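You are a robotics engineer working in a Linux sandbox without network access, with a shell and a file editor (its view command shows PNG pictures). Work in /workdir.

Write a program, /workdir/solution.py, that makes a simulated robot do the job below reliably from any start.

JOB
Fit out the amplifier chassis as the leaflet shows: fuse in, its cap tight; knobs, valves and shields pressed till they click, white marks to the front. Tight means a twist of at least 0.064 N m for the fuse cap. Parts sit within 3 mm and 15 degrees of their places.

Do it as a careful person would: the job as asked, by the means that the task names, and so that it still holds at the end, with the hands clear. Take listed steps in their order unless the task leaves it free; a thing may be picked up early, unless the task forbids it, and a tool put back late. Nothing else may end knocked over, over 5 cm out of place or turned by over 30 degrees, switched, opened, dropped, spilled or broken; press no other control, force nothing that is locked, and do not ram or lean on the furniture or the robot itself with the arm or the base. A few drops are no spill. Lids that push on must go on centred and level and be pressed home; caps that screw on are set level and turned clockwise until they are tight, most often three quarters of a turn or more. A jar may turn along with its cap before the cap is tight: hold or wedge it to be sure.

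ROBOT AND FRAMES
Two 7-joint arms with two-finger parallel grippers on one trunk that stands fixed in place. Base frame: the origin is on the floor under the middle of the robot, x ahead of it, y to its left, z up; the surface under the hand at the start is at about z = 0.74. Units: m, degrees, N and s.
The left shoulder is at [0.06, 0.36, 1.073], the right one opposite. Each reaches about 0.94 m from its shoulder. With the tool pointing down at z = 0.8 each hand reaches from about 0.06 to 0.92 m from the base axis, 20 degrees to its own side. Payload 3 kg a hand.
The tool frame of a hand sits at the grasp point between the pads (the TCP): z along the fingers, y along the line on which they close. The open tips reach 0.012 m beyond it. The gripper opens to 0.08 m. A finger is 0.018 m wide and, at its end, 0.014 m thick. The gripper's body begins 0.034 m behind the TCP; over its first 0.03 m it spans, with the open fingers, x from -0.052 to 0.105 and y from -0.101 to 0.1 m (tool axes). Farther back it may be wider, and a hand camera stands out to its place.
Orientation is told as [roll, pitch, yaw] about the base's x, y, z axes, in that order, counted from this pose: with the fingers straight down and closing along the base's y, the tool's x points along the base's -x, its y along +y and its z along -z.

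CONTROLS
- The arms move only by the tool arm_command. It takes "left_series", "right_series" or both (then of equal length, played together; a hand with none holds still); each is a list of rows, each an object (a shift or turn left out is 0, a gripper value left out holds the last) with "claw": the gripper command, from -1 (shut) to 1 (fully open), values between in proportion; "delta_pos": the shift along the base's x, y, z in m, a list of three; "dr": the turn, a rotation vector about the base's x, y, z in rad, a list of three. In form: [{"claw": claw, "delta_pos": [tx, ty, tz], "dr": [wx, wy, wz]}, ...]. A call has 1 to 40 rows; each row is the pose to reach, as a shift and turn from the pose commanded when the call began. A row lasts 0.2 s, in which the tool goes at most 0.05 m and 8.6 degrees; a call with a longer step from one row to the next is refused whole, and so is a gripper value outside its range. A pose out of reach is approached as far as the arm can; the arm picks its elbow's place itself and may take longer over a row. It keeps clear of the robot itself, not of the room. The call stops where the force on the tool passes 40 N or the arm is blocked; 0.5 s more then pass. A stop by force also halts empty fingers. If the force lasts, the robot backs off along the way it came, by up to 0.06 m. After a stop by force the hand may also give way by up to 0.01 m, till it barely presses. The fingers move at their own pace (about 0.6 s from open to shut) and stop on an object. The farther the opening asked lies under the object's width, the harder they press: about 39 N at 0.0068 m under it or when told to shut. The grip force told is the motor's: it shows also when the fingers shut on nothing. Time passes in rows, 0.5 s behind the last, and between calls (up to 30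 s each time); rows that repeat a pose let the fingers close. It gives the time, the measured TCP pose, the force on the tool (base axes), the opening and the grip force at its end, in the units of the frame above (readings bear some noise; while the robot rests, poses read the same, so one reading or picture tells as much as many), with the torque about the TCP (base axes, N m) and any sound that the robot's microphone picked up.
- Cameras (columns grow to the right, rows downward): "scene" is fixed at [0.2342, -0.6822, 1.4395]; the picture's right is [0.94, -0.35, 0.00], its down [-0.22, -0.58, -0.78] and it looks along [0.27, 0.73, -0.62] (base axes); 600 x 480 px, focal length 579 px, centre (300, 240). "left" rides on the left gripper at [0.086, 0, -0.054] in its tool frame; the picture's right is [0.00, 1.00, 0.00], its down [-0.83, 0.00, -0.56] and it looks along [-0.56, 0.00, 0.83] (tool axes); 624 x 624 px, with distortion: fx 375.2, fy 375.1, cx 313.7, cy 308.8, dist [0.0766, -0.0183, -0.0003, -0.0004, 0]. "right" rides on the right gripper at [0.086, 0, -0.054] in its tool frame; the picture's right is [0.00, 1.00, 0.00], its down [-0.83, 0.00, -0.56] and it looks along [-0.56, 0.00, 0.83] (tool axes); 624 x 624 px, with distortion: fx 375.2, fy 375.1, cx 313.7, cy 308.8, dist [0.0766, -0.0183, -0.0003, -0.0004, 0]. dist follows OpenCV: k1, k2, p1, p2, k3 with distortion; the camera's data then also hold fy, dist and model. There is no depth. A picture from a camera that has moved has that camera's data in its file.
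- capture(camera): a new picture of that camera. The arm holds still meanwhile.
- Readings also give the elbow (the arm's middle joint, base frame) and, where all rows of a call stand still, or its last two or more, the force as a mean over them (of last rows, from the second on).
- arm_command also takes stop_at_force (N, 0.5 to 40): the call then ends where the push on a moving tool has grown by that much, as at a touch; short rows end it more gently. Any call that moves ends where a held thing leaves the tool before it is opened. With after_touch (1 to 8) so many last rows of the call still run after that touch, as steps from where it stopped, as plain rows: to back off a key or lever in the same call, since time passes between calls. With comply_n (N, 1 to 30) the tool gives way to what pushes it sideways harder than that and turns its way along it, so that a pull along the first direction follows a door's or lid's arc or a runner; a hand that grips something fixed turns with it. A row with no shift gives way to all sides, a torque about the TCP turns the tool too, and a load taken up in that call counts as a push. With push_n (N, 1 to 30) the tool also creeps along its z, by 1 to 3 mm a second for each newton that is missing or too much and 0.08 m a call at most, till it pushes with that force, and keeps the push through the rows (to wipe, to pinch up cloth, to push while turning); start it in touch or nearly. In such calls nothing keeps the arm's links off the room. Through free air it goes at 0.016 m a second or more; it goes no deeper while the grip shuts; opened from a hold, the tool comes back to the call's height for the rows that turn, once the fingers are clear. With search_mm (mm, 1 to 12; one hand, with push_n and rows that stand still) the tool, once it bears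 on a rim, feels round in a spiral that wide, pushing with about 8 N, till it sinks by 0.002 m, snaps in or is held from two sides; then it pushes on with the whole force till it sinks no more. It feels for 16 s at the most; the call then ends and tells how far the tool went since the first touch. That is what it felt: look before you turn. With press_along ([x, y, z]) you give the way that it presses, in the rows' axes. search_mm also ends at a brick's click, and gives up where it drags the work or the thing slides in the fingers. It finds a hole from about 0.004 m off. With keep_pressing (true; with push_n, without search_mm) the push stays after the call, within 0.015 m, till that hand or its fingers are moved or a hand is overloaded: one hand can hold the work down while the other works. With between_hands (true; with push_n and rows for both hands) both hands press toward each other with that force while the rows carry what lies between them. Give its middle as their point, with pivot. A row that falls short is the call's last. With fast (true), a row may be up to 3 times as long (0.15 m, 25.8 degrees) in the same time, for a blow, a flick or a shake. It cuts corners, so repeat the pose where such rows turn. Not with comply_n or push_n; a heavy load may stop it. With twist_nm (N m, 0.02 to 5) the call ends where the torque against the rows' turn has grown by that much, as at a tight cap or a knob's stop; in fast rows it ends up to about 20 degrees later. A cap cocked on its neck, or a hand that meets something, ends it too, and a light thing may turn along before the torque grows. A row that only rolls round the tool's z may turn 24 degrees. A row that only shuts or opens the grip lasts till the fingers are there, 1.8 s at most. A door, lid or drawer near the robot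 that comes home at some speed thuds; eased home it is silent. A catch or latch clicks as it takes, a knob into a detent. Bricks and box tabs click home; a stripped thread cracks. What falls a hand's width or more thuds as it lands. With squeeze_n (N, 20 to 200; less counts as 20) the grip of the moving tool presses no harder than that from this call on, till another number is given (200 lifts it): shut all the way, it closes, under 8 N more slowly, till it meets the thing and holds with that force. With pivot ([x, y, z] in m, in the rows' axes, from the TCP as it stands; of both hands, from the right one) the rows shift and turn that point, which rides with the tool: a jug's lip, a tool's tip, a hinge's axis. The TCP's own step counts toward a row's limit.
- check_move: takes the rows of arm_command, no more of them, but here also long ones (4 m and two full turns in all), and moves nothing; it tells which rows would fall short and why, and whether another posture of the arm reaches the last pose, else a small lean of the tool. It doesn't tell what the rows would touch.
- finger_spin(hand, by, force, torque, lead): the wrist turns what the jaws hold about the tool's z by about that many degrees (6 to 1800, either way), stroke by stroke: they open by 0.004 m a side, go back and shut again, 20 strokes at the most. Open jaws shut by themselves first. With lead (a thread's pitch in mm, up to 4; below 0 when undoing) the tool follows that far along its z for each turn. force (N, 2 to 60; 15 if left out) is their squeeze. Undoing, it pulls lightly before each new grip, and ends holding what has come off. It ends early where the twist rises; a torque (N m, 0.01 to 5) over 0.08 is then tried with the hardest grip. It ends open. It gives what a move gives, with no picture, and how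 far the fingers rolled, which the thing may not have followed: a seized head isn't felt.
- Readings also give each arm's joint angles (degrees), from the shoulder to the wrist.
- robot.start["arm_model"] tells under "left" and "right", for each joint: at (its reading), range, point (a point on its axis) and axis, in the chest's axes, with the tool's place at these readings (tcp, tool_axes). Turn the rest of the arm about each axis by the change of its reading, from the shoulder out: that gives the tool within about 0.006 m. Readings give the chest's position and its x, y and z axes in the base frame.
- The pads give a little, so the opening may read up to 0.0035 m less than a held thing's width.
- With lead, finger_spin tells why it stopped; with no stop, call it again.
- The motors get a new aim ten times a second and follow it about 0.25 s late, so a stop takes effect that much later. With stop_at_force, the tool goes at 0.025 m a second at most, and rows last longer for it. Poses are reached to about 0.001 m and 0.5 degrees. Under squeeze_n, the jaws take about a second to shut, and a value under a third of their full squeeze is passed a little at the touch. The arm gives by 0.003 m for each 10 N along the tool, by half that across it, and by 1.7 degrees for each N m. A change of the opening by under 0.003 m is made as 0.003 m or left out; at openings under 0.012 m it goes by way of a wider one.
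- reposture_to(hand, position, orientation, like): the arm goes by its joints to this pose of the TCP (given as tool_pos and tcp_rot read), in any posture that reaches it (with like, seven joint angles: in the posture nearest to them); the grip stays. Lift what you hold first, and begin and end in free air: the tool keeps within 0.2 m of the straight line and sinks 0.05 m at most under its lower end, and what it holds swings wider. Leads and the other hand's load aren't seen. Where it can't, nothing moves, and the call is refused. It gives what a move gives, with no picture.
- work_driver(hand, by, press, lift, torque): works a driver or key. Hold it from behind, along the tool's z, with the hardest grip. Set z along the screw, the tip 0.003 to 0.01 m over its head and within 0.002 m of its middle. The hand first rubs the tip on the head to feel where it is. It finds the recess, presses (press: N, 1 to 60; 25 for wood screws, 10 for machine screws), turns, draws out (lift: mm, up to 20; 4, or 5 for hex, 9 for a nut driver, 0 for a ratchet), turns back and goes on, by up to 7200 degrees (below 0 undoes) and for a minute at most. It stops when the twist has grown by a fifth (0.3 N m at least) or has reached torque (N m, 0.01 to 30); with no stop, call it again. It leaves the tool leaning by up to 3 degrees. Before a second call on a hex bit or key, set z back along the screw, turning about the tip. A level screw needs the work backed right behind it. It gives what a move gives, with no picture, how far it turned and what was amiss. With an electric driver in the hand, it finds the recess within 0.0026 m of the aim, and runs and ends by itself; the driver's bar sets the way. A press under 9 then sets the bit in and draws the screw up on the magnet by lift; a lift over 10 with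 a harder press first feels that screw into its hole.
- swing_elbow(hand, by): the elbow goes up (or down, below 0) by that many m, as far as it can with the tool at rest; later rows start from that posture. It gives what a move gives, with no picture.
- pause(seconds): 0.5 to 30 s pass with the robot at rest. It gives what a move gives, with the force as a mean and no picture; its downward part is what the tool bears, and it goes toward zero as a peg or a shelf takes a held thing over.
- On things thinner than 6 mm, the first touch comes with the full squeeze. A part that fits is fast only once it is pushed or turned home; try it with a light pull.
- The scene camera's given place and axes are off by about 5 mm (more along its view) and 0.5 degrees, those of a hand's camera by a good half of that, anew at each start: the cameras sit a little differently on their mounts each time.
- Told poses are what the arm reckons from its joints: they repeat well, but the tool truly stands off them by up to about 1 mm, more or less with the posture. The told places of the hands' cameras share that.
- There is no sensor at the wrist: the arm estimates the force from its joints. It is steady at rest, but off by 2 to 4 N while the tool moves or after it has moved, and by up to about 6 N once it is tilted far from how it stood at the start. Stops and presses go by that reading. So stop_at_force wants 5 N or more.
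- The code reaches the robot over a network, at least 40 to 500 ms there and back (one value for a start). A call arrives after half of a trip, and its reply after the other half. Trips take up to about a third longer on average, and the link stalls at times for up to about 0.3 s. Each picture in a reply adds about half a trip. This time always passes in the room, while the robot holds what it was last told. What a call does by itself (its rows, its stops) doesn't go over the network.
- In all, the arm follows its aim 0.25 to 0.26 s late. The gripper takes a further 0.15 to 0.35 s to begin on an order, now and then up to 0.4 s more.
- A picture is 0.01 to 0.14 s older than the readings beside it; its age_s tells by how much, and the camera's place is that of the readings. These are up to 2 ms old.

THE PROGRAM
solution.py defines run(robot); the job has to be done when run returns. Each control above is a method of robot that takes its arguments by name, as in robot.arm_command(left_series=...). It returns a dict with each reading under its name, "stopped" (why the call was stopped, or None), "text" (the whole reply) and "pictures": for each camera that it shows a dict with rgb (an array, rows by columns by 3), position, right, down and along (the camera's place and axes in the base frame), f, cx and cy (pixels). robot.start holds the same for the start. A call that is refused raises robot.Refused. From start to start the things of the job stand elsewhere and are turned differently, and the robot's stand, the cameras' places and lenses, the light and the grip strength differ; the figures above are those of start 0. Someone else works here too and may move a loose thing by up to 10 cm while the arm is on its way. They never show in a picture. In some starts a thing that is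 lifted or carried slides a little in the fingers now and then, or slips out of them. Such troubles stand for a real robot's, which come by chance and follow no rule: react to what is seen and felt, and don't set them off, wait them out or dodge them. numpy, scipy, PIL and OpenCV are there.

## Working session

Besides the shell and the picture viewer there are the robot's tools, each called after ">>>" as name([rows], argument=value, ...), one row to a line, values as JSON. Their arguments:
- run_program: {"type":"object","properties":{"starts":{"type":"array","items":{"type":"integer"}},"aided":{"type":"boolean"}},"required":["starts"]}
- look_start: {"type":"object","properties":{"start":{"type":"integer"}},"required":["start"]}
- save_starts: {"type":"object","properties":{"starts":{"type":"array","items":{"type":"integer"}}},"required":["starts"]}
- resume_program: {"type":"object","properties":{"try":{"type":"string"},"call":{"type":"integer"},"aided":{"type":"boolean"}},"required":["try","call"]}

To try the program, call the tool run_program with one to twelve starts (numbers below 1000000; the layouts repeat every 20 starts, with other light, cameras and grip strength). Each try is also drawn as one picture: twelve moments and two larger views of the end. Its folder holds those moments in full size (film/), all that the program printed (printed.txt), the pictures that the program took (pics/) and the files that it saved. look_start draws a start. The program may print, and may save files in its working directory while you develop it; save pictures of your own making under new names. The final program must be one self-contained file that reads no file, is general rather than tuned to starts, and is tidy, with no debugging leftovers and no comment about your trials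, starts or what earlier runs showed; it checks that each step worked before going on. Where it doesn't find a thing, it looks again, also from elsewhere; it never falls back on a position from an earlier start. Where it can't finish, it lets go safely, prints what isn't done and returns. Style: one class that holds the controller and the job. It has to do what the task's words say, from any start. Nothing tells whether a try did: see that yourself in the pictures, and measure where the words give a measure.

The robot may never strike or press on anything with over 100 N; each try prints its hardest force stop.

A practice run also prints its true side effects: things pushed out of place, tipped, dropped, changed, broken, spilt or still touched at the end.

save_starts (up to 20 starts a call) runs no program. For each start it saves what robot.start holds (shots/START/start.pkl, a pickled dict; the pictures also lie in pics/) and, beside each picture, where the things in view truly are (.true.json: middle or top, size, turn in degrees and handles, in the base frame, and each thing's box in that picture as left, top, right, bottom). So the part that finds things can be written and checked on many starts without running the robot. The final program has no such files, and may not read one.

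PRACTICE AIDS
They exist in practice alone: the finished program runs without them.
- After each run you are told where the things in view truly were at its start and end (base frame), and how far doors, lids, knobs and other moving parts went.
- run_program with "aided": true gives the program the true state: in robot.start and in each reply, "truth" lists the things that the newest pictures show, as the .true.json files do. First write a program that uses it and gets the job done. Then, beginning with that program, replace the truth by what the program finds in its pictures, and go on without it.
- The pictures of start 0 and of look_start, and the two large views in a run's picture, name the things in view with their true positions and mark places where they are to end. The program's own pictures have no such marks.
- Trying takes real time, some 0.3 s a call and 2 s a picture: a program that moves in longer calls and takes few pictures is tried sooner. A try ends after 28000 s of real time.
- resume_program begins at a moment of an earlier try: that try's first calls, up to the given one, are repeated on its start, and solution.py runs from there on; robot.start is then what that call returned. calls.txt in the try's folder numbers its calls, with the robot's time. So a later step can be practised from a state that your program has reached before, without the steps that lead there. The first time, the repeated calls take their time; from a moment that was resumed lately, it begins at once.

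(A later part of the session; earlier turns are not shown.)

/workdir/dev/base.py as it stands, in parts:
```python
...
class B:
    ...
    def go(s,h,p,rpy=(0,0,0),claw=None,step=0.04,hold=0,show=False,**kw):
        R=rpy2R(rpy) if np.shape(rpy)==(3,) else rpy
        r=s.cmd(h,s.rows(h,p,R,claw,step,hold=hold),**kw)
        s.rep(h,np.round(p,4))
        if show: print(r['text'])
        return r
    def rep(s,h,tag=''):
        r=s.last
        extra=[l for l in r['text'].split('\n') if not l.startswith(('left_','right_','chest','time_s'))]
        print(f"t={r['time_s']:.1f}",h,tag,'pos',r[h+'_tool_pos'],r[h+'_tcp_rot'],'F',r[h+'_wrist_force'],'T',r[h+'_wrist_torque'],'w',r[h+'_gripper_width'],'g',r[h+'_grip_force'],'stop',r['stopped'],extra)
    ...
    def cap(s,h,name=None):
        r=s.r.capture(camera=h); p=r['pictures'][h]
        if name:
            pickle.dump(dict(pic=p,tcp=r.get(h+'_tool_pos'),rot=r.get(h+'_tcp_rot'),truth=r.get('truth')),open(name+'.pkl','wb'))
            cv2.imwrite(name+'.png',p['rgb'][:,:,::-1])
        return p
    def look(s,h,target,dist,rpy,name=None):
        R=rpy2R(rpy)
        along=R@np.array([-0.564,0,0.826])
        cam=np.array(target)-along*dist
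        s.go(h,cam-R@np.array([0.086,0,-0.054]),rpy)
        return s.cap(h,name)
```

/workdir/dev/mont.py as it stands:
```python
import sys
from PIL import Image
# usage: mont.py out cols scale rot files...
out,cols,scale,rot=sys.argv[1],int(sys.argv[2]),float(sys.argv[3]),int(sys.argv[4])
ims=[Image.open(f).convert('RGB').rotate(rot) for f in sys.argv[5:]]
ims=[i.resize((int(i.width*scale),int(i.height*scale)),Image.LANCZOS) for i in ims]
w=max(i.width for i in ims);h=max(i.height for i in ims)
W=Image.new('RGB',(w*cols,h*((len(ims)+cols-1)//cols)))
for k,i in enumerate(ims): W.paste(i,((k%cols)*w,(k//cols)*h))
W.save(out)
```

>>> run_program(starts=[0], aided=true)

```text
start 0: the program ran to its end; ended at 103 s after 75 calls; force stops 0; side effects: none; picture: runs/003_start0/film.png
truly, at the start (base frame, m): long fuse middle [0.465, -0.235, 0.765], turned -90.0 degrees; black pointer knob middle [0.45, 0.16, 0.757], turned -90.0 degrees; black pointer knob middle [0.45, -0.01, 0.757], turned -55.0 degrees; black pointer knob middle [0.45, 0.103, 0.757], turned -120.0 degrees; red pointer knob middle [0.45, 0.046, 0.757], turned -80.0 degrees; small valve middle [0.46, 0.295, 0.779], turned -90.0 degrees; valve shield middle [0.442, 0.386, 0.764], turned 11.0 degrees; small valve middle [0.52, 0.295, 0.779], turned -120.0 degrees; valve shield middle [0.52, 0.37, 0.779], turned -90.0 degrees; small valve middle [0.58, 0.295, 0.779], turned -75.0 degrees; valve shield middle [0.58, 0.37, 0.779], turned -90.0 degrees; power valve middle [0.605, -0.158, 0.8], turned -70.0 degrees; power valve middle [0.535, -0.158, 0.8], turned -90.0 degrees; rectifier valve middle [0.465, -0.158, 0.792], turned -125.0 degrees; fuse cap middle [0.527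, -0.306, 0.75], turned 178.0 degrees; amplifier chassis middle [0.59, 0.07, 0.806], turned -90.0 degrees
truly, at the end (base frame, m): long fuse middle [0.465, -0.235, 0.765], turned -90.0 degrees; black pointer knob middle [0.45, 0.16, 0.757], turned -90.0 degrees; black pointer knob middle [0.45, -0.01, 0.757], turned -55.0 degrees; black pointer knob middle [0.45, 0.103, 0.757], turned -120.0 degrees; red pointer knob middle [0.45, 0.046, 0.757], turned -80.0 degrees; small valve middle [0.46, 0.295, 0.779], turned -90.0 degrees; valve shield middle [0.442, 0.386, 0.764], turned 11.0 degrees; small valve middle [0.52, 0.295, 0.779], turned -120.0 degrees; valve shield middle [0.52, 0.37, 0.779], turned -90.0 degrees; small valve middle [0.58, 0.295, 0.779], turned -75.0 degrees; valve shield middle [0.58, 0.37, 0.779], turned -90.0 degrees; power valve middle [0.605, -0.158, 0.8], turned -70.0 degrees; power valve middle [0.535, -0.158, 0.8], turned -90.0 degrees; rectifier valve middle [0.465, -0.158, 0.792], turned -125.0 degrees; fuse cap middle [0.527, -0.306, 0.75], turned 178.0 degrees; brown parts board middle [0.55, 0.07, 0.752], turned -90.0 degrees
[0.573, 0.0705, 0.9613] [0.2, 14.9, 0.1] [25.8, 35.4, 15.2, 83.6, 0.8, 73.6, 38.8]
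[0.5414, 0.0696, 0.9349] [0.1, 0.0, -0.2] [30.1, 25.8, 12.9, 104.5, -7.1, 50.5, 46.4]
[0.5544, 0.035, 0.9332] [0.1, 0.0, 45.1] [20.8, 24.7, 19.4, 107.5, -10.4, 49.6, 0.2]
[0.5899, 0.0211, 0.9345] [0.1, 0.1, 90.2] [13.2, 28.9, 25.4, 102.1, -15.3, 52.5, -44.9]
[0.6251, 0.0351, 0.9347] [-0.1, 0.0, 135.0] [9.2, 36.9, 31.5, 91.8, -21.9, 57.5, -87.6]
[0.5551, 0.0346, 0.9341] [-0.1, -0.2, 44.6] [21.5, 24.4, 18.5, 107.7, -10.1, 49.3, 0.5]
[0.5553, 0.1055, 0.934] [-0.2, 0.2, -45.0] [39.4, 31.1, 4.4, 95.0, -2.6, 54.2, 89.7]
[0.5737, 0.1157, 0.9335] [0.1, 0.2, -69.9] [42.8, 34.5, 0.0, 89.5, 0.1, 55.8, 112.7]
[0.4937, 0.07, 0.9097] [0.1, -20.2, 0.2] [45.1, 18.9, 0.5, 122.8, -32.5, 27.5, 73.0]
[0.5378, 0.0305, 0.8701] [-0.2, -15.1, 0.1] [37.0, 24.7, 2.5, 120.2, -25.3, 25.5, 61.1]
[0.5384, 0.1201, 0.8717] [0.0, -15.1, -0.3] [42.6, 33.0, 3.9, 105.4, -23.9, 33.4, 65.0]
[0.5604, 0.1198, 0.8772] [0.1, 0.2, 0.1] [33.3, 38.9, 12.4, 92.2, -9.8, 50.2, 49.4]
[0.5591, -0.0003, 0.8754] [0.2, 0.2, 0.1] [24.3, 26.9, 11.9, 112.8, -7.8, 41.1, 40.7]
[0.5571, 0.0708, 0.8516] [-0.3, -0.2, -0.1] [30.7, 35.6, 11.3, 102.1, -10.1, 43.3, 47.4]
[0.5728, 0.0709, 0.9608] [-0.3, 14.8, -0.1] [13.2, 21.5, 15.7, 105.0, 1.7, 67.2, 27.7]
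[0.5413, 0.0705, 0.9347] [0.0, 0.0, 0.2] [16.2, 13.0, 15.1, 123.8, -4.9, 43.7, 34.7]
[0.5541, 0.1048, 0.9344] [0.1, 0.0, -45.2] [8.9, 12.5, 18.6, 125.0, -5.9, 43.3, -13.7]
[0.59, 0.1194, 0.9343] [-0.1, 0.3, -90.0] [2.7, 17.0, 22.4, 119.1, -9.3, 45.7, -59.1]
[0.5407, 0.0703, 0.9338] [0.3, -0.4, 0.4] [17.7, 13.0, 13.7, 124.1, -5.1, 43.2, 35.1]
[0.5658, 0.0263, 0.9344] [-0.1, 0.2, 59.9] [27.0, 19.2, 6.7, 114.2, -2.7, 46.5, 95.1]
[0.5597, 0.1201, 0.8768] [-0.3, 0.1, -0.4] [12.8, 18.4, 12.6, 126.5, -6.3, 35.7, 29.6]
[0.5376, 0.03, 0.8703] [0.3, -15.2, 0.4] [30.7, 20.0, 3.5, 128.2, -27.9, 21.7, 59.4]
```

```bash
cd /workdir/runs/003_start0; python3 ../../dev/mont.py ../../pics/m.png 3 0.9 180 r01.png r03.png r12.png v0.png v3.png s1.png s4.png g30.png g0.png; python3 -c "
import pickle
print(pickle.load(open('r01.pkl','rb'))['truth'])"
```

```text
[{'name': 'long fuse', 'centre': [0.465, -0.235, 0.765], 'size': [0.006, 0.006, 0.032], 'yaw': -90.0, 'tilt': 0, 'foot_top_z': [0.749, 0.781]}, {'name': 'black pointer knob', 'centre': [0.45, 0.16, 0.757], 'size': [0.022, 0.021, 0.017], 'yaw': -90.0, 'tilt': 0, 'foot_top_z': [0.749, 0.766]}, {'name': 'black pointer knob', 'centre': [0.45, -0.01, 0.757], 'size': [0.022, 0.021, 0.017], 'yaw': -55.0, 'tilt': 0, 'foot_top_z': [0.749, 0.766]}, {'name': 'black pointer knob', 'centre': [0.45, 0.103, 0.757], 'size': [0.022, 0.021, 0.017], 'yaw': -120.0, 'tilt': 0, 'foot_top_z': [0.749, 0.766]}, {'name': 'red pointer knob', 'centre': [0.45, 0.046, 0.757], 'size': [0.022, 0.021, 0.017], 'yaw': -80.0, 'tilt': 0, 'foot_top_z': [0.749, 0.766]}, {'name': 'small valve', 'centre': [0.46, 0.295, 0.779], 'size': [0.021, 0.021, 0.054], 'yaw': -90.0, 'tilt': 0, 'foot_top_z': [0.752, 0.806]}, {'name': 'valve shield', 'centre': [0.442, 0.386, 0.764], 'size':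 [0.029, 0.029, 0.061], 'yaw': 11.0, 'tilt': 90, 'foot_top_z': [0.749, 0.778]}, {'name': 'small valve', 'centre': [0.52, 0.295, 0.779], 'size': [0.021, 0.021, 0.054], 'yaw': -120.0, 'tilt': 0, 'foot_top_z': [0.752, 0.806]}, {'name': 'valve shield', 'centre': [0.52, 0.37, 0.779], 'size': [0.029, 0.029, 0.061], 'yaw': -90.0, 'tilt': 0, 'foot_top_z': [0.749, 0.81]}, {'name': 'small valve', 'centre': [0.58, 0.295, 0.779], 'size': [0.021, 0.021, 0.054], 'yaw': -75.0, 'tilt': 0, 'foot_top_z': [0.752, 0.806]}, {'name': 'valve shield', 'centre': [0.58, 0.37, 0.779], 'size': [0.029, 0.029, 0.061], 'yaw': -90.0, 'tilt': 0, 'foot_top_z': [0.749, 0.81]}, {'name': 'power valve', 'centre': [0.605, -0.158, 0.8], 'size': [0.033, 0.031, 0.099], 'yaw': -70.0, 'tilt': 0, 'foot_top_z': [0.751, 0.85]}, {'name': 'power valve', 'centre': [0.535, -0.158, 0.8], 'size': [0.033, 0.031, 0.099], 'yaw': -90.0, 'tilt': 0, 'foot_top_z': [0.751, 0.85]}, {'name': 'rectifier valve', 'centre': [0.465, -0.158, 0.792], 'size': [0.033, 0.031, 0.083], 'yaw': -125.0, 'tilt': 0, 'foot_top_z': [0.751, 0.834]}, {'name': 'fuse cap', 'centre': [0.527, -0.306, 0.75], 'size': [0.021, 0.021, 0.024], 'yaw': 178.0, 'tilt': 88, 'foot_top_z': [0.736, 0.764]}, {'name': 'amplifier chassis', 'centre': [0.59, 0.07, 0.806], 'size': [0.32, 0.16, 0.114], 'yaw': -90.0, 'tilt': 0, 'foot_top_z': [0.749, 0.863]}]
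```

View /workdir/pics/m.png

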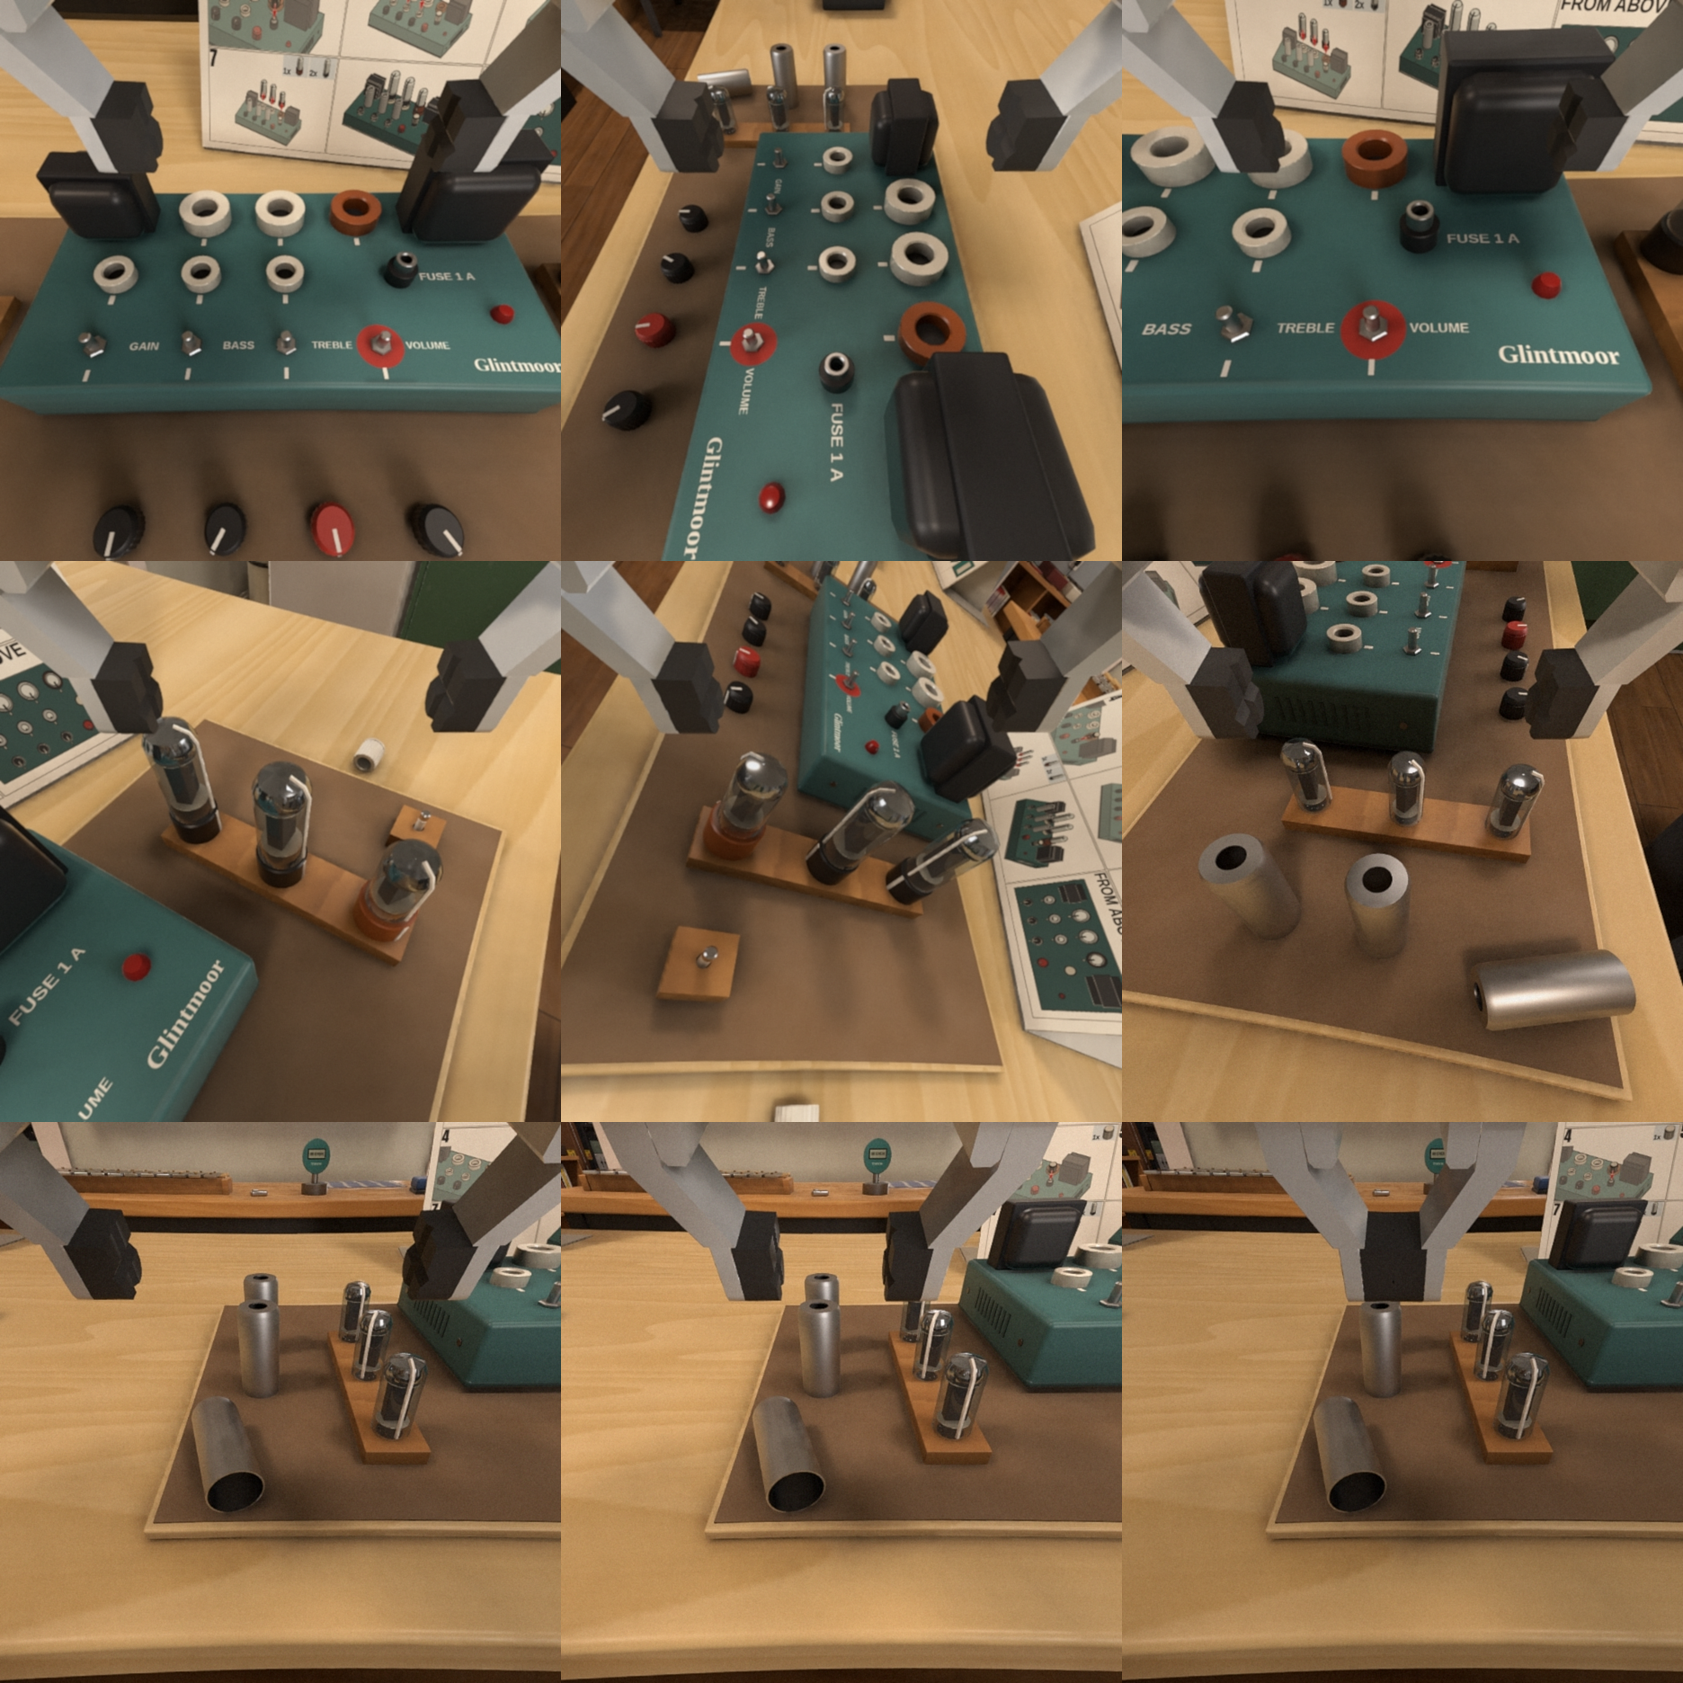

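```bash
cd /workdir; cat > dev/cam.py <<'E'
import numpy as np, cv2, pickle
from scipy.spatial.transform import Rotation as Rot
R0=np.diag([-1.,1,-1])
def rpy2R(r): return Rot.from_euler('xyz',r,degrees=True).as_matrix()@R0
class Cam:
    def __init__(s,p,corr=None):
        s.p=p; s.rgb=p['rgb']
        R=np.array([p['right'],p['down'],p['along']],float).T
        U,_,V=np.linalg.svd(R); s.R=U@V; s.t=np.array(p['position'],float)
        if corr is not None:
            s.t=s.t+s.R@corr[:3]; s.R=s.R@Rot.from_rotvec(corr[3:6]).as_matrix()
        s.f=np.array([p['f'],p.get('fy',p['f'])]); s.c=np.array([p['cx'],p['cy']]); s.d=np.array(p.get('dist',np.zeros(5)),float)
    def proj(s,X):
        X=np.asarray(X,float); q=(X-s.t)@s.R
        x=q[...,0]/q[...,2]; y=q[...,1]/q[...,2]; r2=x*x+y*y; k1,k2,p1,p2,k3=s.d
        g=1+k1*r2+k2*r2**2+k3*r2**3
        return np.stack([x*g+2*p1*x*y+p2*(r2+2*x*x),y*g+p1*(r2+2*y*y)+2*p2*x*y],-1)*s.f+s.c
    def ray(s,uv):
        uv=np.asarray(uv,float); K=np.array([[s.f[0],0,s.c[0]],[0,s.f[1],s.c[1]],[0,0,1]])
        n=cv2.undistortPoints(uv.reshape(-1,1,2),K,s.d).reshape(uv.shape)
        return np.concatenate([n,np.ones(uv.shape[:-1]+(1,))],-1)@s.R.T
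    def hit(s,uv,z):
        d=s.ray(uv); return s.t+d*((z-s.t[2])/d[...,2])[...,None]
    def ortho(s,x0,x1,y0,y1,z,res):
        xs=np.arange(x1,x0,-res); ys=np.arange(y1,y0,-res)
        X=np.stack(np.broadcast_arrays(xs[:,None],ys[None,:],z),-1)
        uv=s.proj(X).astype(np.float32)
        return cv2.remap(s.rgb,uv[...,0],uv[...,1],cv2.INTER_CUBIC)
def load(f,corr=None):
    d=pickle.load(open(f,'rb')); c=Cam(d['pic'],corr); c.meta=d; return c
E
cat > dev/t1.py <<'E'
import sys; sys.path.insert(0,'dev')
from cam import *
cs=[load(f'runs/003_start0/r{k:02d}.pkl') for k in (0,1,3,6)]
for z in np.arange(0.78,0.81,0.001):
    o=[c.ortho(0.51,0.56,-0.08,0.22,z,0.001).mean(2) for c in cs]
    print(round(z,3),round(np.corrcoef(o[1].ravel(),o[2].ravel())[0,1],2),round(np.corrcoef(o[1].ravel(),o[3].ravel())[0,1],2),end='; ')
o=load('runs/002_start0/chassis.pkl').ortho(0.49,0.69,-0.11,0.25,0.794,0.00025)
for i in range(0,o.shape[0],40): o[i,::4]=255
for i in range(0,o.shape[1],40): o[::4,i]=255
cv2.imwrite('pics/m.png',o[...,::-1])
E
python3 dev/t1.py
```

```text
0.78 0.42 0.38; 0.781 0.42 0.38; 0.782 0.43 0.38; 0.783 0.43 0.38; 0.784 0.43 0.38; 0.785 0.43 0.39; 0.786 0.43 0.39; 0.787 0.43 0.39; 0.788 0.43 0.39; 0.789 0.43 0.39; 0.79 0.42 0.39; 0.791 0.43 0.4; 0.792 0.43 0.4; 0.793 0.44 0.41; 0.794 0.45 0.41; 0.795 0.47 0.41; 0.796 0.49 0.42; 0.797 0.51 0.43; 0.798 0.52 0.43; 0.799 0.53 0.44; 0.8 0.53 0.45; 0.801 0.52 0.46; 0.802 0.5 0.47; 0.803 0.46 0.49; 0.804 0.43 0.51; 0.805 0.4 0.52; 0.806 0.37 0.53; 0.807 0.34 0.53; 0.808 0.31 0.53; 0.809 0.3 0.53; 0.81 0.29 0.54; 
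```

View /workdir/pics/m.png

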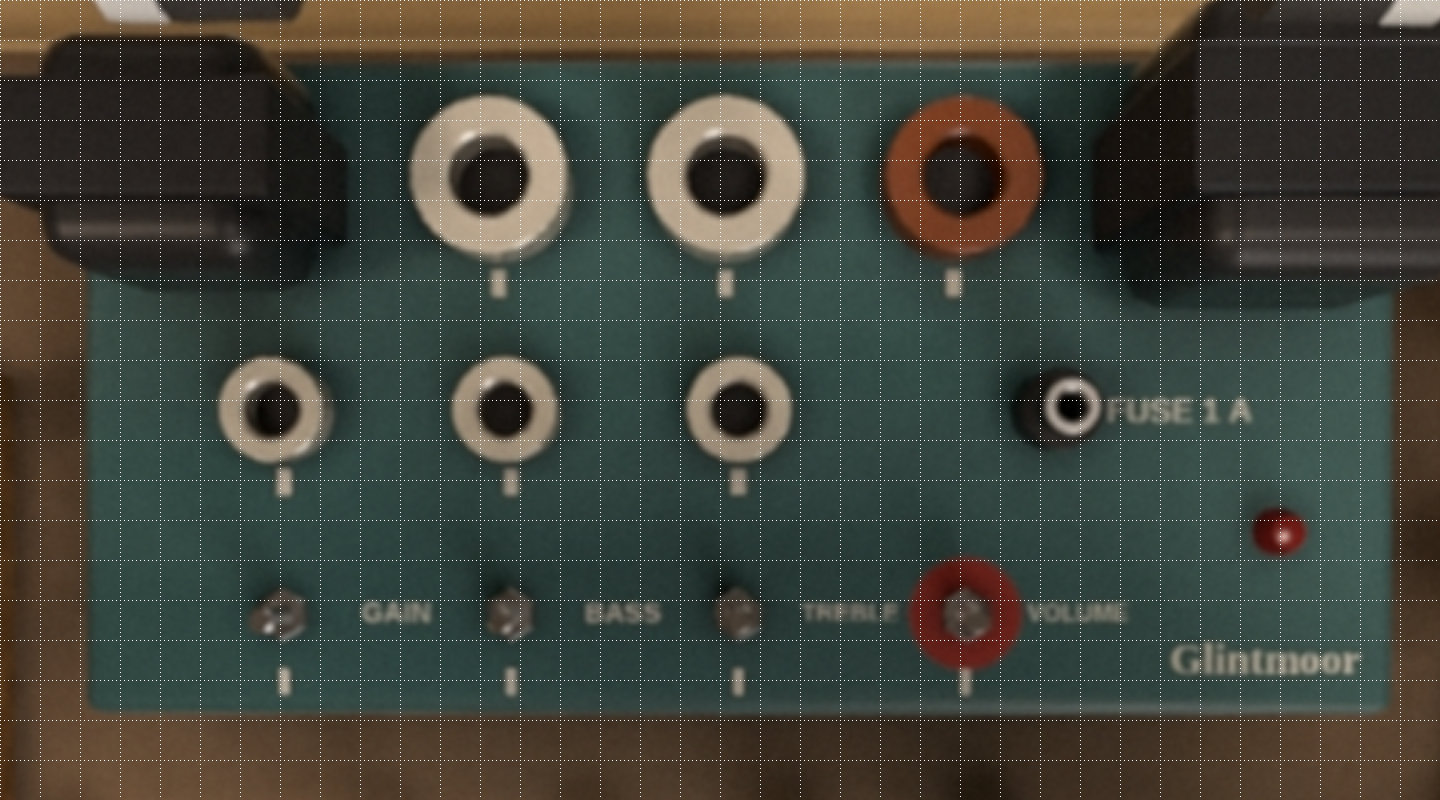

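```bash
cd /workdir; cat > dev/t2.py <<'E'
import sys,glob; sys.path.insert(0,'dev')
from cam import *
from scipy.optimize import least_squares
from scipy import ndimage as ndi
C=np.array([0.59,0.07,0.799])
T=[(-0.069,0.108),(-0.069,0.052),(-0.069,-0.004),(-0.069,-0.06),(-0.02,0.108),(-0.02,0.052),(-0.02,-0.004),(0.029,0.055),(0.029,-0.001),(0.029,-0.057)]
T=np.array([[x,y,0] for x,y in T])+C
def tick(c,P,rad,res=0.00025):
    h=rad+0.007
    uv=c.proj(P)
    if not(15<uv[0]<609 and 15<uv[1]<609): return None
    o=c.ortho(P[0]-h,P[0]+h,P[1]-h,P[1]+h,P[2],res)[...,0].astype(np.float32)
    g=np.arange(-18,19)*res; g2=np.arange(-16,17)*res
    t=((abs(g)[:,None]<0.0031)&(abs(g2)[None]<0.0014)).astype(np.float32); t=ndi.gaussian_filter(t,1.6)
    m=cv2.matchTemplate(o,t,cv2.TM_CCOEFF_NORMED)
    i,j=np.unravel_index(m.argmax(),m.shape)
    if m[i,j]<0.85 or not(0<i<m.shape[0]-1 and 0<j<m.shape[1]-1): return None
    di=(m[i-1,j]-m[i+1,j])/2/(m[i-1,j]+m[i+1,j]-2*m[i,j]); dj=(m[i,j-1]-m[i,j+1])/2/(m[i,j-1]+m[i,j+1]-2*m[i,j])
    return c.proj([P[0]+h-(i+di+18)*res,P[1]+h-(j+dj+16)*res,P[2]])
files=sorted(glob.glob('runs/003_start0/[rl][01]*.pkl'))
P=[pickle.load(open(f,'rb'))['pic'] for f in files]; arm=[int('/l' in f) for f in files]
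corr=np.zeros((2,6))
for it in range(3):
    obs=[]
    for k,p in enumerate(P):
        c=Cam(p,corr[arm[k]])
        for j in range(10):
            u=tick(c,T[j],0.006 if it==0 else 0.002)
            if u is not None: obs.append((k,j,u))
    K=np.array([o[0] for o in obs]);J=np.array([o[1] for o in obs]);U=np.array([o[2] for o in obs])
    def res(x):
        cr=x[:12].reshape(2,6); TT=np.c_[x[12:32].reshape(10,2),np.full(10,x[32])]; dk=x[33:].reshape(-1,3)
        r=np.zeros_like(U)
        for k,p in enumerate(P):
            c=Cam(p,cr[arm[k]]); c.t=c.t+dk[k]; r[K==k]=c.proj(TT[J[K==k]])-U[K==k]
        return np.r_[r.ravel()/0.2,dk.ravel()/0.0005]
    x=least_squares(res,np.r_[corr.ravel(),T[:,:2].ravel(),T[0,2],np.zeros(3*len(P))],loss='soft_l1',x_scale=0.001).x
    corr=x[:12].reshape(2,6); T=np.c_[x[12:32].reshape(10,2),np.full(10,x[32])]
    print(len(obs),np.sqrt(np.mean(res(x)[:2*len(obs)]**2))*.2)
np.set_printoptions(precision=2,suppress=True)
print(corr[:,:3]*1000,np.degrees(corr[:,3:])); print((T-C)*1000); print(x[33:].reshape(-1,3)*1000)
pickle.dump((corr,x[33:].reshape(-1,3),files,T),open('dev/ba0.pkl','wb'))
E
python3 dev/t2.py
```

```text
170 0.07252435656063377
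181 0.07580990487280143
181 0.07573112045918153
[[ 4.01 -2.21  1.42]
 [-0.35 -0.87  0.68]] [[ 0.17  0.18  0.02]
 [ 0.04 -0.16 -0.01]]
[[ -71.85  110.19    3.3 ]
 [ -71.82   55.35    3.3 ]
 [ -71.79    0.54    3.3 ]
 [ -84.34 -108.65    3.3 ]
 [ -23.68  110.22    3.3 ]
 [ -23.7    55.36    3.3 ]
 [ -23.68    0.52    3.3 ]
 [  24.37   58.37    3.3 ]
 [  24.38    3.52    3.3 ]
 [  24.35  -51.28    3.3 ]]
[[ 0.03 -0.08 -0.35]
 [-0.08  0.23 -0.1 ]
 [-0.93  0.31 -0.06]
 [-1.94  1.05  0.46]
 [ 0.11  0.26 -0.12]
 [ 0.79  0.99  0.36]
 [ 0.05  0.25 -0.08]
 [ 0.17  0.17  0.04]
 [ 0.06  0.05 -0.24]
 [ 0.15 -0.26 -0.3 ]
 [-0.15 -0.23 -0.09]
 [-0.27 -0.4   0.33]
 [-0.47 -0.39  0.39]
 [-0.06 -0.17 -0.12]
 [ 0.3  -0.1   0.1 ]
 [ 0.22  0.09  0.38]
 [ 0.08 -0.05 -0.22]
 [ 0.09 -0.1  -0.12]
 [-0.14 -0.26 -0.16]
 [ 0.16 -0.27  0.08]
 [ 0.23 -0.13 -0.13]
 [-0.06  0.02  0.2 ]]
```

```bash
cd /workdir; sed -i 's/^T=\[(-0.069.*/T=[(-0.072,0.11),(-0.072,0.055),(-0.072,0),(-0.072,-0.055),(-0.024,0.11),(-0.024,0.055),(-0.024,0),(0.024,0.058),(0.024,0.003),(0.024,-0.052)]/; s/0.006 if it==0/0.005 if it==0/' dev/t2.py; sed -i 's/^corr=np.zeros((2,6))/corr=np.array([[.004,-.002,.0014,.003,.003,0],[0,0,0,0,-.003,0]]); T[:,2]=0.802/' dev/t2.py;  python3 dev/t2.py
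```

```text
182 0.07548111347017197
182 0.07559704982324927
182 0.0755618999979142
[[ 4.01 -2.21  1.42]
 [-0.35 -0.86  0.68]] [[ 0.17  0.18  0.02]
 [ 0.04 -0.16 -0.01]]
[[-71.85 110.19   3.31]
 [-71.82  55.35   3.31]
 [-71.79   0.53   3.31]
 [-72.02 -54.36   3.31]
 [-23.68 110.22   3.31]
 [-23.7   55.36   3.31]
 [-23.68   0.52   3.31]
 [ 24.37  58.37   3.31]
 [ 24.38   3.52   3.31]
 [ 24.35 -51.28   3.31]]
[[ 0.03 -0.08 -0.35]
 [-0.08  0.23 -0.1 ]
 [-0.93  0.31 -0.06]
 [-1.94  1.05  0.46]
 [ 0.11  0.26 -0.12]
 [ 0.79  0.99  0.36]
 [ 0.05  0.25 -0.08]
 [ 0.17  0.17  0.04]
 [ 0.06  0.05 -0.24]
 [ 0.15 -0.26 -0.3 ]
 [-0.15 -0.23 -0.09]
 [-0.27 -0.4   0.33]
 [-0.47 -0.39  0.39]
 [-0.06 -0.17 -0.12]
 [ 0.3  -0.1   0.11]
 [ 0.22  0.09  0.38]
 [ 0.08 -0.06 -0.22]
 [ 0.09 -0.1  -0.12]
 [-0.14 -0.26 -0.16]
 [ 0.16 -0.27  0.08]
 [ 0.23 -0.13 -0.13]
 [-0.05  0.02  0.2 ]]
```

```bash
cd /workdir; python3 - <<'E'
import pickle,glob,numpy as np,sys
sys.path.insert(0,'dev')
from cam import *
for f in sorted(glob.glob('runs/003_start0/r0*.pkl')):
    d=pickle.load(open(f,'rb')); p=d['pic']; R=rpy2R(d['rot']); c=Cam(p)
    print(f[-7:],p['age_s'],d['tcp'],d['rot'],np.round((p['position']-d['tcp'])@R*1000,1),np.round(Rot.from_matrix(R.T@c.R).as_euler('xyz',degrees=True),2))
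E
cat dev/base.py > solution.py; cat >> solution.py <<'E'
def run(robot):
    b=B(robot)
    b.go('left',[0.45,0.5,1.05])
    b.go('right',[0.55,0.0,1.05])
    k=0
    for tgt,d,rpy in [([0.59,0.07,0.79],0.26,(0,15,0)),([0.59,0.07,0.79],0.24,(0,0,0)),([0.59,0.07,0.79],0.24,(0,0,45)),([0.59,0.07,0.79],0.24,(0,0,90)),([0.59,0.07,0.79],0.24,(0,0,45)),([0.59,0.07,0.79],0.24,(0,0,-45))]:
        p=b.look('right',tgt,d,rpy,f'r{k:02d}'); k+=1; print(p['position'],p['along'],p['age_s'])
        p=b.cap('right',f'r{k:02d}'); k+=1; print(p['position'],p['along'],p['age_s'])
        b.last=robot.pause(seconds=1); b.rep('right')
        p=b.cap('right',f'r{k:02d}'); k+=1; print(p['position'],p['along'],p['age_s'])
E
```

```text
Traceback (most recent call last):
  File "<stdin>", line 5, in <module>
  File "/workdir/dev/cam.py", line 4, in rpy2R
    def rpy2R(r): return Rot.from_euler('xyz',r,degrees=True).as_matrix()@R0
                         ~~~~~~~~~~~~~~^^^^^^^^^^^^^^^^^^^^^^
  File "scipy/spatial/transform/_rotation.pyx", line 1428, in scipy.spatial.transform._rotation.Rotation.from_euler
  File "scipy/spatial/transform/_rotation.pyx", line 541, in scipy.spatial.transform._rotation._format_angles
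ValueError: Expected `angles` to be at most 2-dimensional with width equal to number of axes specified, got () for shape
```

>>> run_program(starts=[0])

```text
start 0: the program ran to its end; ended at 35 s after 32 calls; force stops 0; side effects: none; picture: runs/004_start0/film.png
truly, at the start (base frame, m): long fuse middle [0.465, -0.235, 0.765], turned -90.0 degrees; black pointer knob middle [0.45, 0.16, 0.757], turned -90.0 degrees; black pointer knob middle [0.45, -0.01, 0.757], turned -55.0 degrees; black pointer knob middle [0.45, 0.103, 0.757], turned -120.0 degrees; red pointer knob middle [0.45, 0.046, 0.757], turned -80.0 degrees; small valve middle [0.46, 0.295, 0.779], turned -90.0 degrees; valve shield middle [0.442, 0.386, 0.764], turned 11.0 degrees; small valve middle [0.52, 0.295, 0.779], turned -120.0 degrees; valve shield middle [0.52, 0.37, 0.779], turned -90.0 degrees; small valve middle [0.58, 0.295, 0.779], turned -75.0 degrees; valve shield middle [0.58, 0.37, 0.779], turned -90.0 degrees; power valve middle [0.605, -0.158, 0.8], turned -70.0 degrees; power valve middle [0.535, -0.158, 0.8], turned -90.0 degrees; rectifier valve middle [0.465, -0.158, 0.792], turned -125.0 degrees; fuse cap middle [0.527, -0.306, 0.75], turned 178.0 degrees; amplifier chassis middle [0.59, 0.07, 0.806], turned -90.0 degrees
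truly, at the end (base frame, m): long fuse middle [0.465, -0.235, 0.765], turned -90.0 degrees; black pointer knob middle [0.45, 0.16, 0.757], turned -90.0 degrees; black pointer knob middle [0.45, -0.01, 0.757], turned -55.0 degrees; black pointer knob middle [0.45, 0.103, 0.757], turned -120.0 degrees; red pointer knob middle [0.45, 0.046, 0.757], turned -80.0 degrees; small valve middle [0.46, 0.295, 0.779], turned -90.0 degrees; valve shield middle [0.442, 0.386, 0.764], turned 11.0 degrees; small valve middle [0.52, 0.295, 0.779], turned -120.0 degrees; valve shield middle [0.52, 0.37, 0.779], turned -90.0 degrees; small valve middle [0.58, 0.295, 0.779], turned -75.0 degrees; valve shield middle [0.58, 0.37, 0.779], turned -90.0 degrees; power valve middle [0.605, -0.158, 0.8], turned -70.0 degrees; power valve middle [0.535, -0.158, 0.8], turned -90.0 degrees; rectifier valve middle [0.465, -0.158, 0.792], turned -125.0 degrees; fuse cap middle [0.527, -0.306, 0.75], turned 178.0 degrees; amplifier chassis middle [0.59, 0.07, 0.806], turned -90.0 degrees
7, 0.8] T [0.13, 0.22, 0.11] w 0.08 g 0.0 stop None ["right joints allow a turn about the tool's z of: [80.0, -280.0]"]
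[0.4546 0.0706 0.9895] [ 0.5614 -0.0022 -0.8275] 0.052
[0.4547 0.0706 0.9896] [ 0.5613 -0.002  -0.8276] 0.029
t=12.3 right  pos [0.541, 0.0701, 0.9347] [0.0, 0.2, -0.1] F [1.8, -0.8, 1.4] T [0.08, 0.21, 0.01] w 0.08 g 0.2 stop None []
[0.4547 0.0706 0.9895] [ 0.5611 -0.002  -0.8277] 0.056
t=14.9 right [0.5551 0.0351 0.9342] pos [0.5542, 0.0351, 0.9333] [-0.1, 0.1, 45.1] F [0.3, -0.5, 0.9] T [0.08, 0.03, 0.12] w 0.08 g 0.1 stop None ["right joints allow a turn about the tool's z of: [130.0, -230.0]"]
[ 0.4932 -0.0253  0.9884] [ 0.3992  0.3952 -0.8273] 0.028
[ 0.4932 -0.0252  0.9884] [ 0.3994  0.3948 -0.8274] 0.048
t=17.6 right  pos [0.5543, 0.0352, 0.9333] [0.0, 0.1, 44.9] F [0.4, -0.9, 0.5] T [0.09, 0.04, 0.0] w 0.08 g 0.1 stop None []
[ 0.4931 -0.0252  0.9884] [ 0.3994  0.3948 -0.8274] 0.043
t=20.4 right [0.59   0.0206 0.9342] pos [0.5903, 0.0201, 0.9342] [0.1, -0.1, 90.4] F [-0.1, -1.7, 0.4] T [0.13, 0.16, -0.01] w 0.08 g 0.0 stop None ["right joints allow a turn about the tool's z of: [180.0, -180.0]"]
[ 0.5903 -0.0657  0.9892] [-5.000e-04  5.643e-01 -8.256e-01] 0.034
[ 0.5902 -0.0657  0.9893] [ 3.000e-04  5.643e-01 -8.256e-01] 0.052
t=23.1 right  pos [0.5903, 0.0201, 0.9343] [0.0, -0.1, 90.1] F [-0.2, -1.6, 0.6] T [0.15, 0.14, -0.02] w 0.08 g 0.1 stop None []
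[ 0.5902 -0.0657  0.9893] [ 4.000e-04  5.643e-01 -8.256e-01] 0.035
t=25.6 right [0.5551 0.0351 0.9342] pos [0.5557, 0.0357, 0.9349] [0.1, -0.3, 44.7] F [0.9, -1.2, 0.5] T [0.21, 0.06, -0.09] w 0.08 g 0.0 stop None ["right joints allow a turn about the tool's z of: [130.0, -230.0]"]
[ 0.4939 -0.025   0.9893] [ 0.402   0.4004 -0.8235] 0.047
[ 0.494  -0.0251  0.9894] [ 0.4019  0.4008 -0.8233] 0.044
t=28.4 right  pos [0.5556, 0.0357, 0.9349] [0.1, -0.3, 44.9] F [1.7, -1.4, 1.2] T [0.2, 0.16, -0.05] w 0.08 g 0.0 stop None []
[ 0.494  -0.025   0.9894] [ 0.4019  0.4009 -0.8233] 0.042
t=32.0 right [0.5551 0.1049 0.9342] pos [0.5549, 0.1052, 0.9339] [-0.3, 0.3, -44.9] F [1.2, -0.2, 0.2] T [-0.03, 0.04, -0.03] w 0.08 g 0.1 stop None ["right joints allow a turn about the tool's z of: [30.0, -320.0]"]
[0.4936 0.166  0.9892] [ 0.3952 -0.3946 -0.8295] 0.031
[0.4936 0.1659 0.9892] [ 0.3956 -0.3942 -0.8295] 0.032
t=34.6 right  pos [0.5549, 0.1052, 0.9339] [-0.2, 0.3, -44.6] F [1.1, -0.2, 0.0] T [-0.05, 0.02, -0.08] w 0.08 g 0.0 stop None []
[0.4936 0.1659 0.9892] [ 0.3956 -0.3943 -0.8295] 0.033
```

```bash
cd /workdir; sed -e "s#runs/003_start0/\[rl\]\[01\]#runs/004_start0/[rl][01]#; s#ba0.pkl#ba1.pkl#" dev/t2.py > dev/t3.py; python3 dev/t3.py
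```

```text
164 0.05562655665962216
164 0.05570948754933069
164 0.0556860062377254
[[ 4.53 -3.01  1.26]
 [16.59 12.54  5.45]] [[0.1  0.14 0.18]
 [0.61 0.4  0.49]]
[[-71.93 111.23   2.23]
 [-72.07  56.13   2.23]
 [-72.19   1.05   2.23]
 [-72.51 -54.12   2.23]
 [-23.54 111.15   2.23]
 [-23.73  56.01   2.23]
 [-23.86   0.91   2.23]
 [ 24.58  58.88   2.23]
 [ 24.39   3.79   2.23]
 [ 24.24 -51.27   2.23]]
[[ 0.02 -0.05 -0.04]
 [-0.05 -0.07 -0.02]
 [ 0.02 -0.11 -0.  ]
 [ 0.06  0.19  0.08]
 [ 0.05 -0.07 -0.01]
 [ 0.04 -0.04  0.03]
 [-0.03  0.11 -0.05]
 [-0.1   0.07 -0.08]
 [ 0.01  0.07 -0.12]
 [-0.07 -0.09  0.04]
 [-0.07 -0.12  0.17]
 [-0.09 -0.12  0.2 ]
 [ 0.23  0.08 -0.09]
 [ 0.13  0.03 -0.16]
 [ 0.13 -0.05 -0.16]
 [-0.08  0.06  0.06]
 [-0.08  0.05  0.07]
 [-0.1   0.05  0.07]]
```

```bash
cd /workdir; python3 - <<'E'
import pickle,glob,numpy as np,sys
for f in sorted(glob.glob('runs/003_start0/r0*.pkl')):
    d=pickle.load(open(f,'rb')); p=d['pic']
    print(f[-7:],p['age_s'],p['position'],p['along'],p['right'])
E
cat runs/003_start0/calls.txt | head -20; cat runs/004_start0/calls.txt | head -24
```

```text
r00.pkl 0.044 [0.5033 0.0704 1.0363] [ 0.3331  0.0035 -0.9429] [8.e-04 1.e+00 4.e-03]
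r01.pkl 0.044 [0.4546 0.0706 0.9899] [ 5.633e-01 -6.000e-04 -8.262e-01] [0.0032 1.     0.0014]
r02.pkl 0.055 [ 0.4933 -0.0254  0.9884] [ 0.3981  0.3988 -0.8261] [-7.084e-01  7.058e-01 -7.000e-04]
r03.pkl 0.046 [ 0.5895 -0.0646  0.9895] [ 0.0019  0.56   -0.8285] [-1.      0.0011 -0.0016]
r04.pkl 0.034 [ 0.6856 -0.0258  0.9894] [-0.3941  0.3996 -0.8276] [-0.7087 -0.7055 -0.003 ]
r05.pkl 0.031 [ 0.4931 -0.0256  0.9885] [ 0.4041  0.3963 -0.8245] [-0.7042  0.71   -0.0038]
r06.pkl 0.054 [0.4939 0.1665 0.989 ] [ 0.3969 -0.3968 -0.8277] [ 0.7049  0.7093 -0.0022]
r07.pkl 0.034 [0.5425 0.1978 0.9887] [ 0.1963 -0.5271 -0.8269] [0.9387 0.3446 0.0032]
r08.pkl 0.053 [0.394  0.0703 0.9313] [ 8.138e-01  6.000e-04 -5.810e-01] [5.0e-04 1.0e+00 1.8e-03]
r09.pkl 0.03 [0.4404 0.031  0.9006] [ 0.7606 -0.0036 -0.6491] [ 0.0017  1.     -0.0036]
1 1.9 s arm_command
2 3.9 s arm_command
3 5.4 s arm_command
4 5.7 s capture
5 7.2 s arm_command
6 7.4 s capture
7 9.8 s arm_command
8 10.0 s capture
9 12.2 s arm_command
10 12.5 s capture
11 14.6 s arm_command
12 14.9 s capture
13 18.4 s arm_command
14 18.7 s capture
15 22.1 s arm_command
16 22.4 s capture
17 24.3 s arm_command
18 24.6 s capture
19 27.5 s arm_command
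20 27.8 s capture
1 2.0 s arm_command
2 4.0 s arm_command
3 5.4 s arm_command
4 5.7 s capture
5 6.1 s capture
6 8.0 s pause
7 8.3 s capture
8 9.7 s arm_command
9 10.0 s capture
10 10.4 s capture
11 12.3 s pause
12 12.6 s capture
13 14.9 s arm_command
14 15.2 s capture
15 15.6 s capture
16 17.6 s pause
17 18.0 s capture
18 20.4 s arm_command
19 20.7 s capture
20 21.1 s capture
21 23.1 s pause
22 23.3 s capture
23 25.6 s arm_command
24 26.0 s capture
```

```bash
cd /workdir; cat > dev/t4.py <<'E'
import sys,glob; sys.path.insert(0,'dev')
from cam import *
from scipy.optimize import least_squares
from scipy import ndimage as ndi
exec(open('dev/t2.py').read().split('files=')[0])
np.set_printoptions(precision=2,suppress=True,linewidth=150)
T[:,2]=0.801
files=sorted(glob.glob('runs/003_start0/[r][01]*.pkl'))+sorted(glob.glob('runs/004_start0/r[01]*.pkl'))[::3]+sorted(glob.glob('runs/002_start0/chassis*.pkl'))+sorted(glob.glob('runs/003_start0/[l][01]*.pkl'))
for f in files:
    p=pickle.load(open(f,'rb'))['pic']
    c0=np.array([.004,-.002,.0014,.003,.003,0]) if '/l0' not in f else np.array([0,0,0,0,-.003,0])
    c=Cam(p,c0)
    ob=[(j,tick(c,T[j],0.004)) for j in range(10)]; ob=[o for o in ob if o[1] is not None]
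    if len(ob)<6: print(f,len(ob)); continue
    J=[o[0] for o in ob];U=np.array([o[1] for o in ob])
    r=least_squares(lambda x:(Cam(p,x).proj(T[J])-U).ravel(),c0,x_scale=0.001)
    e=(c.hit(U,0.801)-T[J]).mean(0)
    print(f[5:],len(ob),r.x[:3]*1000,np.degrees(r.x[3:]),np.round(np.sqrt(np.mean(r.fun**2)),3),e[:2]*1000)
E
python3 dev/t4.py
```

```text
003_start0/r00.pkl 9 [ 3.33 -1.75  2.6 ] [0.44 0.23 0.05] 0.123 [0.87 0.55]
003_start0/r01.pkl 9 [ 3.24 -2.04  2.35] [0.47 0.18 0.04] 0.125 [1.36 0.94]
003_start0/r02.pkl 9 [ 2.79 -3.83  2.23] [0.14 0.43 0.1 ] 0.101 [1.23 1.82]
003_start0/r03.pkl 10 [ 4.47 -5.    2.32] [-0.18  0.21  0.06] 0.131 [0.43 1.97]
runs/003_start0/r04.pkl 3
003_start0/r05.pkl 9 [ 2.98 -3.82  2.28] [0.14 0.38 0.15] 0.103 [1.14 1.79]
003_start0/r06.pkl 9 [ 5.21 -2.51  2.4 ] [ 0.19 -0.22 -0.13] 0.112 [ 0.57 -0.08]
003_start0/r07.pkl 9 [ 4.85 -3.65  2.27] [-0.12 -0.08 -0.1 ] 0.121 [ 0.18 -0.37]
003_start0/r08.pkl 9 [ 3.49 -2.53  1.63] [ 0.43  0.16 -0.03] 0.135 [2.66 0.88]
003_start0/r09.pkl 7 [ 3.09 -2.73  1.89] [ 0.4   0.25 -0.02] 0.157 [2.58 1.44]
003_start0/r10.pkl 9 [ 3.84 -2.86  1.75] [0.44 0.01 0.01] 0.163 [2.74 0.36]
003_start0/r11.pkl 9 [ 3.8  -2.24  2.11] [0.44 0.02 0.  ] 0.162 [1.29 0.48]
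runs/003_start0/r12.pkl 5
003_start0/r13.pkl 7 [ 3.65 -2.66  1.79] [0.36 0.12 0.01] 0.158 [1.78 0.6 ]
004_start0/r00.pkl 9 [ 3.33 -1.92  2.33] [0.41 0.21 0.04] 0.138 [0.91 0.64]
004_start0/r03.pkl 9 [ 3.63 -1.88  1.97] [0.43 0.19 0.03] 0.106 [1.   0.42]
004_start0/r06.pkl 9 [ 3.18 -3.82  2.18] [0.08 0.38 0.12] 0.119 [1.11 1.39]
004_start0/r09.pkl 10 [ 4.59 -4.97  2.27] [-0.16  0.19  0.06] 0.108 [0.46 2.05]
004_start0/r12.pkl 9 [ 3.1  -3.5   2.23] [0.13 0.35 0.14] 0.13 [0.87 1.43]
004_start0/r15.pkl 9 [ 5.18 -2.52  2.36] [ 0.18 -0.21 -0.15] 0.117 [ 0.6  -0.08]
002_start0/chassis.pkl 10 [ 2.26 -3.08  2.52] [0.11 0.42 0.05] 0.138 [0.65 0.58]
002_start0/chassis1.pkl 6 [ 3.15 -2.4   2.61] [0.3  0.33 0.01] 0.136 [0.86 0.91]
002_start0/chassis2.pkl 9 [ 3.83 -2.4   2.33] [0.32 0.01 0.01] 0.219 [0.81 0.56]
003_start0/l00.pkl 9 [-0.55 -0.67  1.84] [ 0.26 -0.25  0.01] 0.163 [1.73 1.24]
003_start0/l01.pkl 9 [-0.49 -0.84  1.28] [ 0.32 -0.2   0.  ] 0.147 [2.36 1.03]
003_start0/l02.pkl 9 [ 0.56 -2.1   1.05] [ 0.07 -0.63 -0.23] 0.132 [ 2.76 -0.76]
003_start0/l03.pkl 9 [-2.09 -2.98  0.89] [-0.25 -0.29 -0.05] 0.144 [ 2.34 -2.11]
003_start0/l04.pkl 9 [-0.63 -0.75  1.45] [ 0.3  -0.16  0.  ] 0.126 [2.19 1.01]
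003_start0/l05.pkl 9 [-1.25 -1.47  2.16] [-0.11  0.02  0.11] 0.113 [-0.05  1.73]
003_start0/l06.pkl 9 [-0.04 -0.91  1.4 ] [ 0.36 -0.32 -0.02] 0.134 [2.49 0.26]
003_start0/l07.pkl 6 [-1.21 -1.09  0.85] [ 0.31 -0.06 -0.05] 0.123 [3.91 1.99]
```

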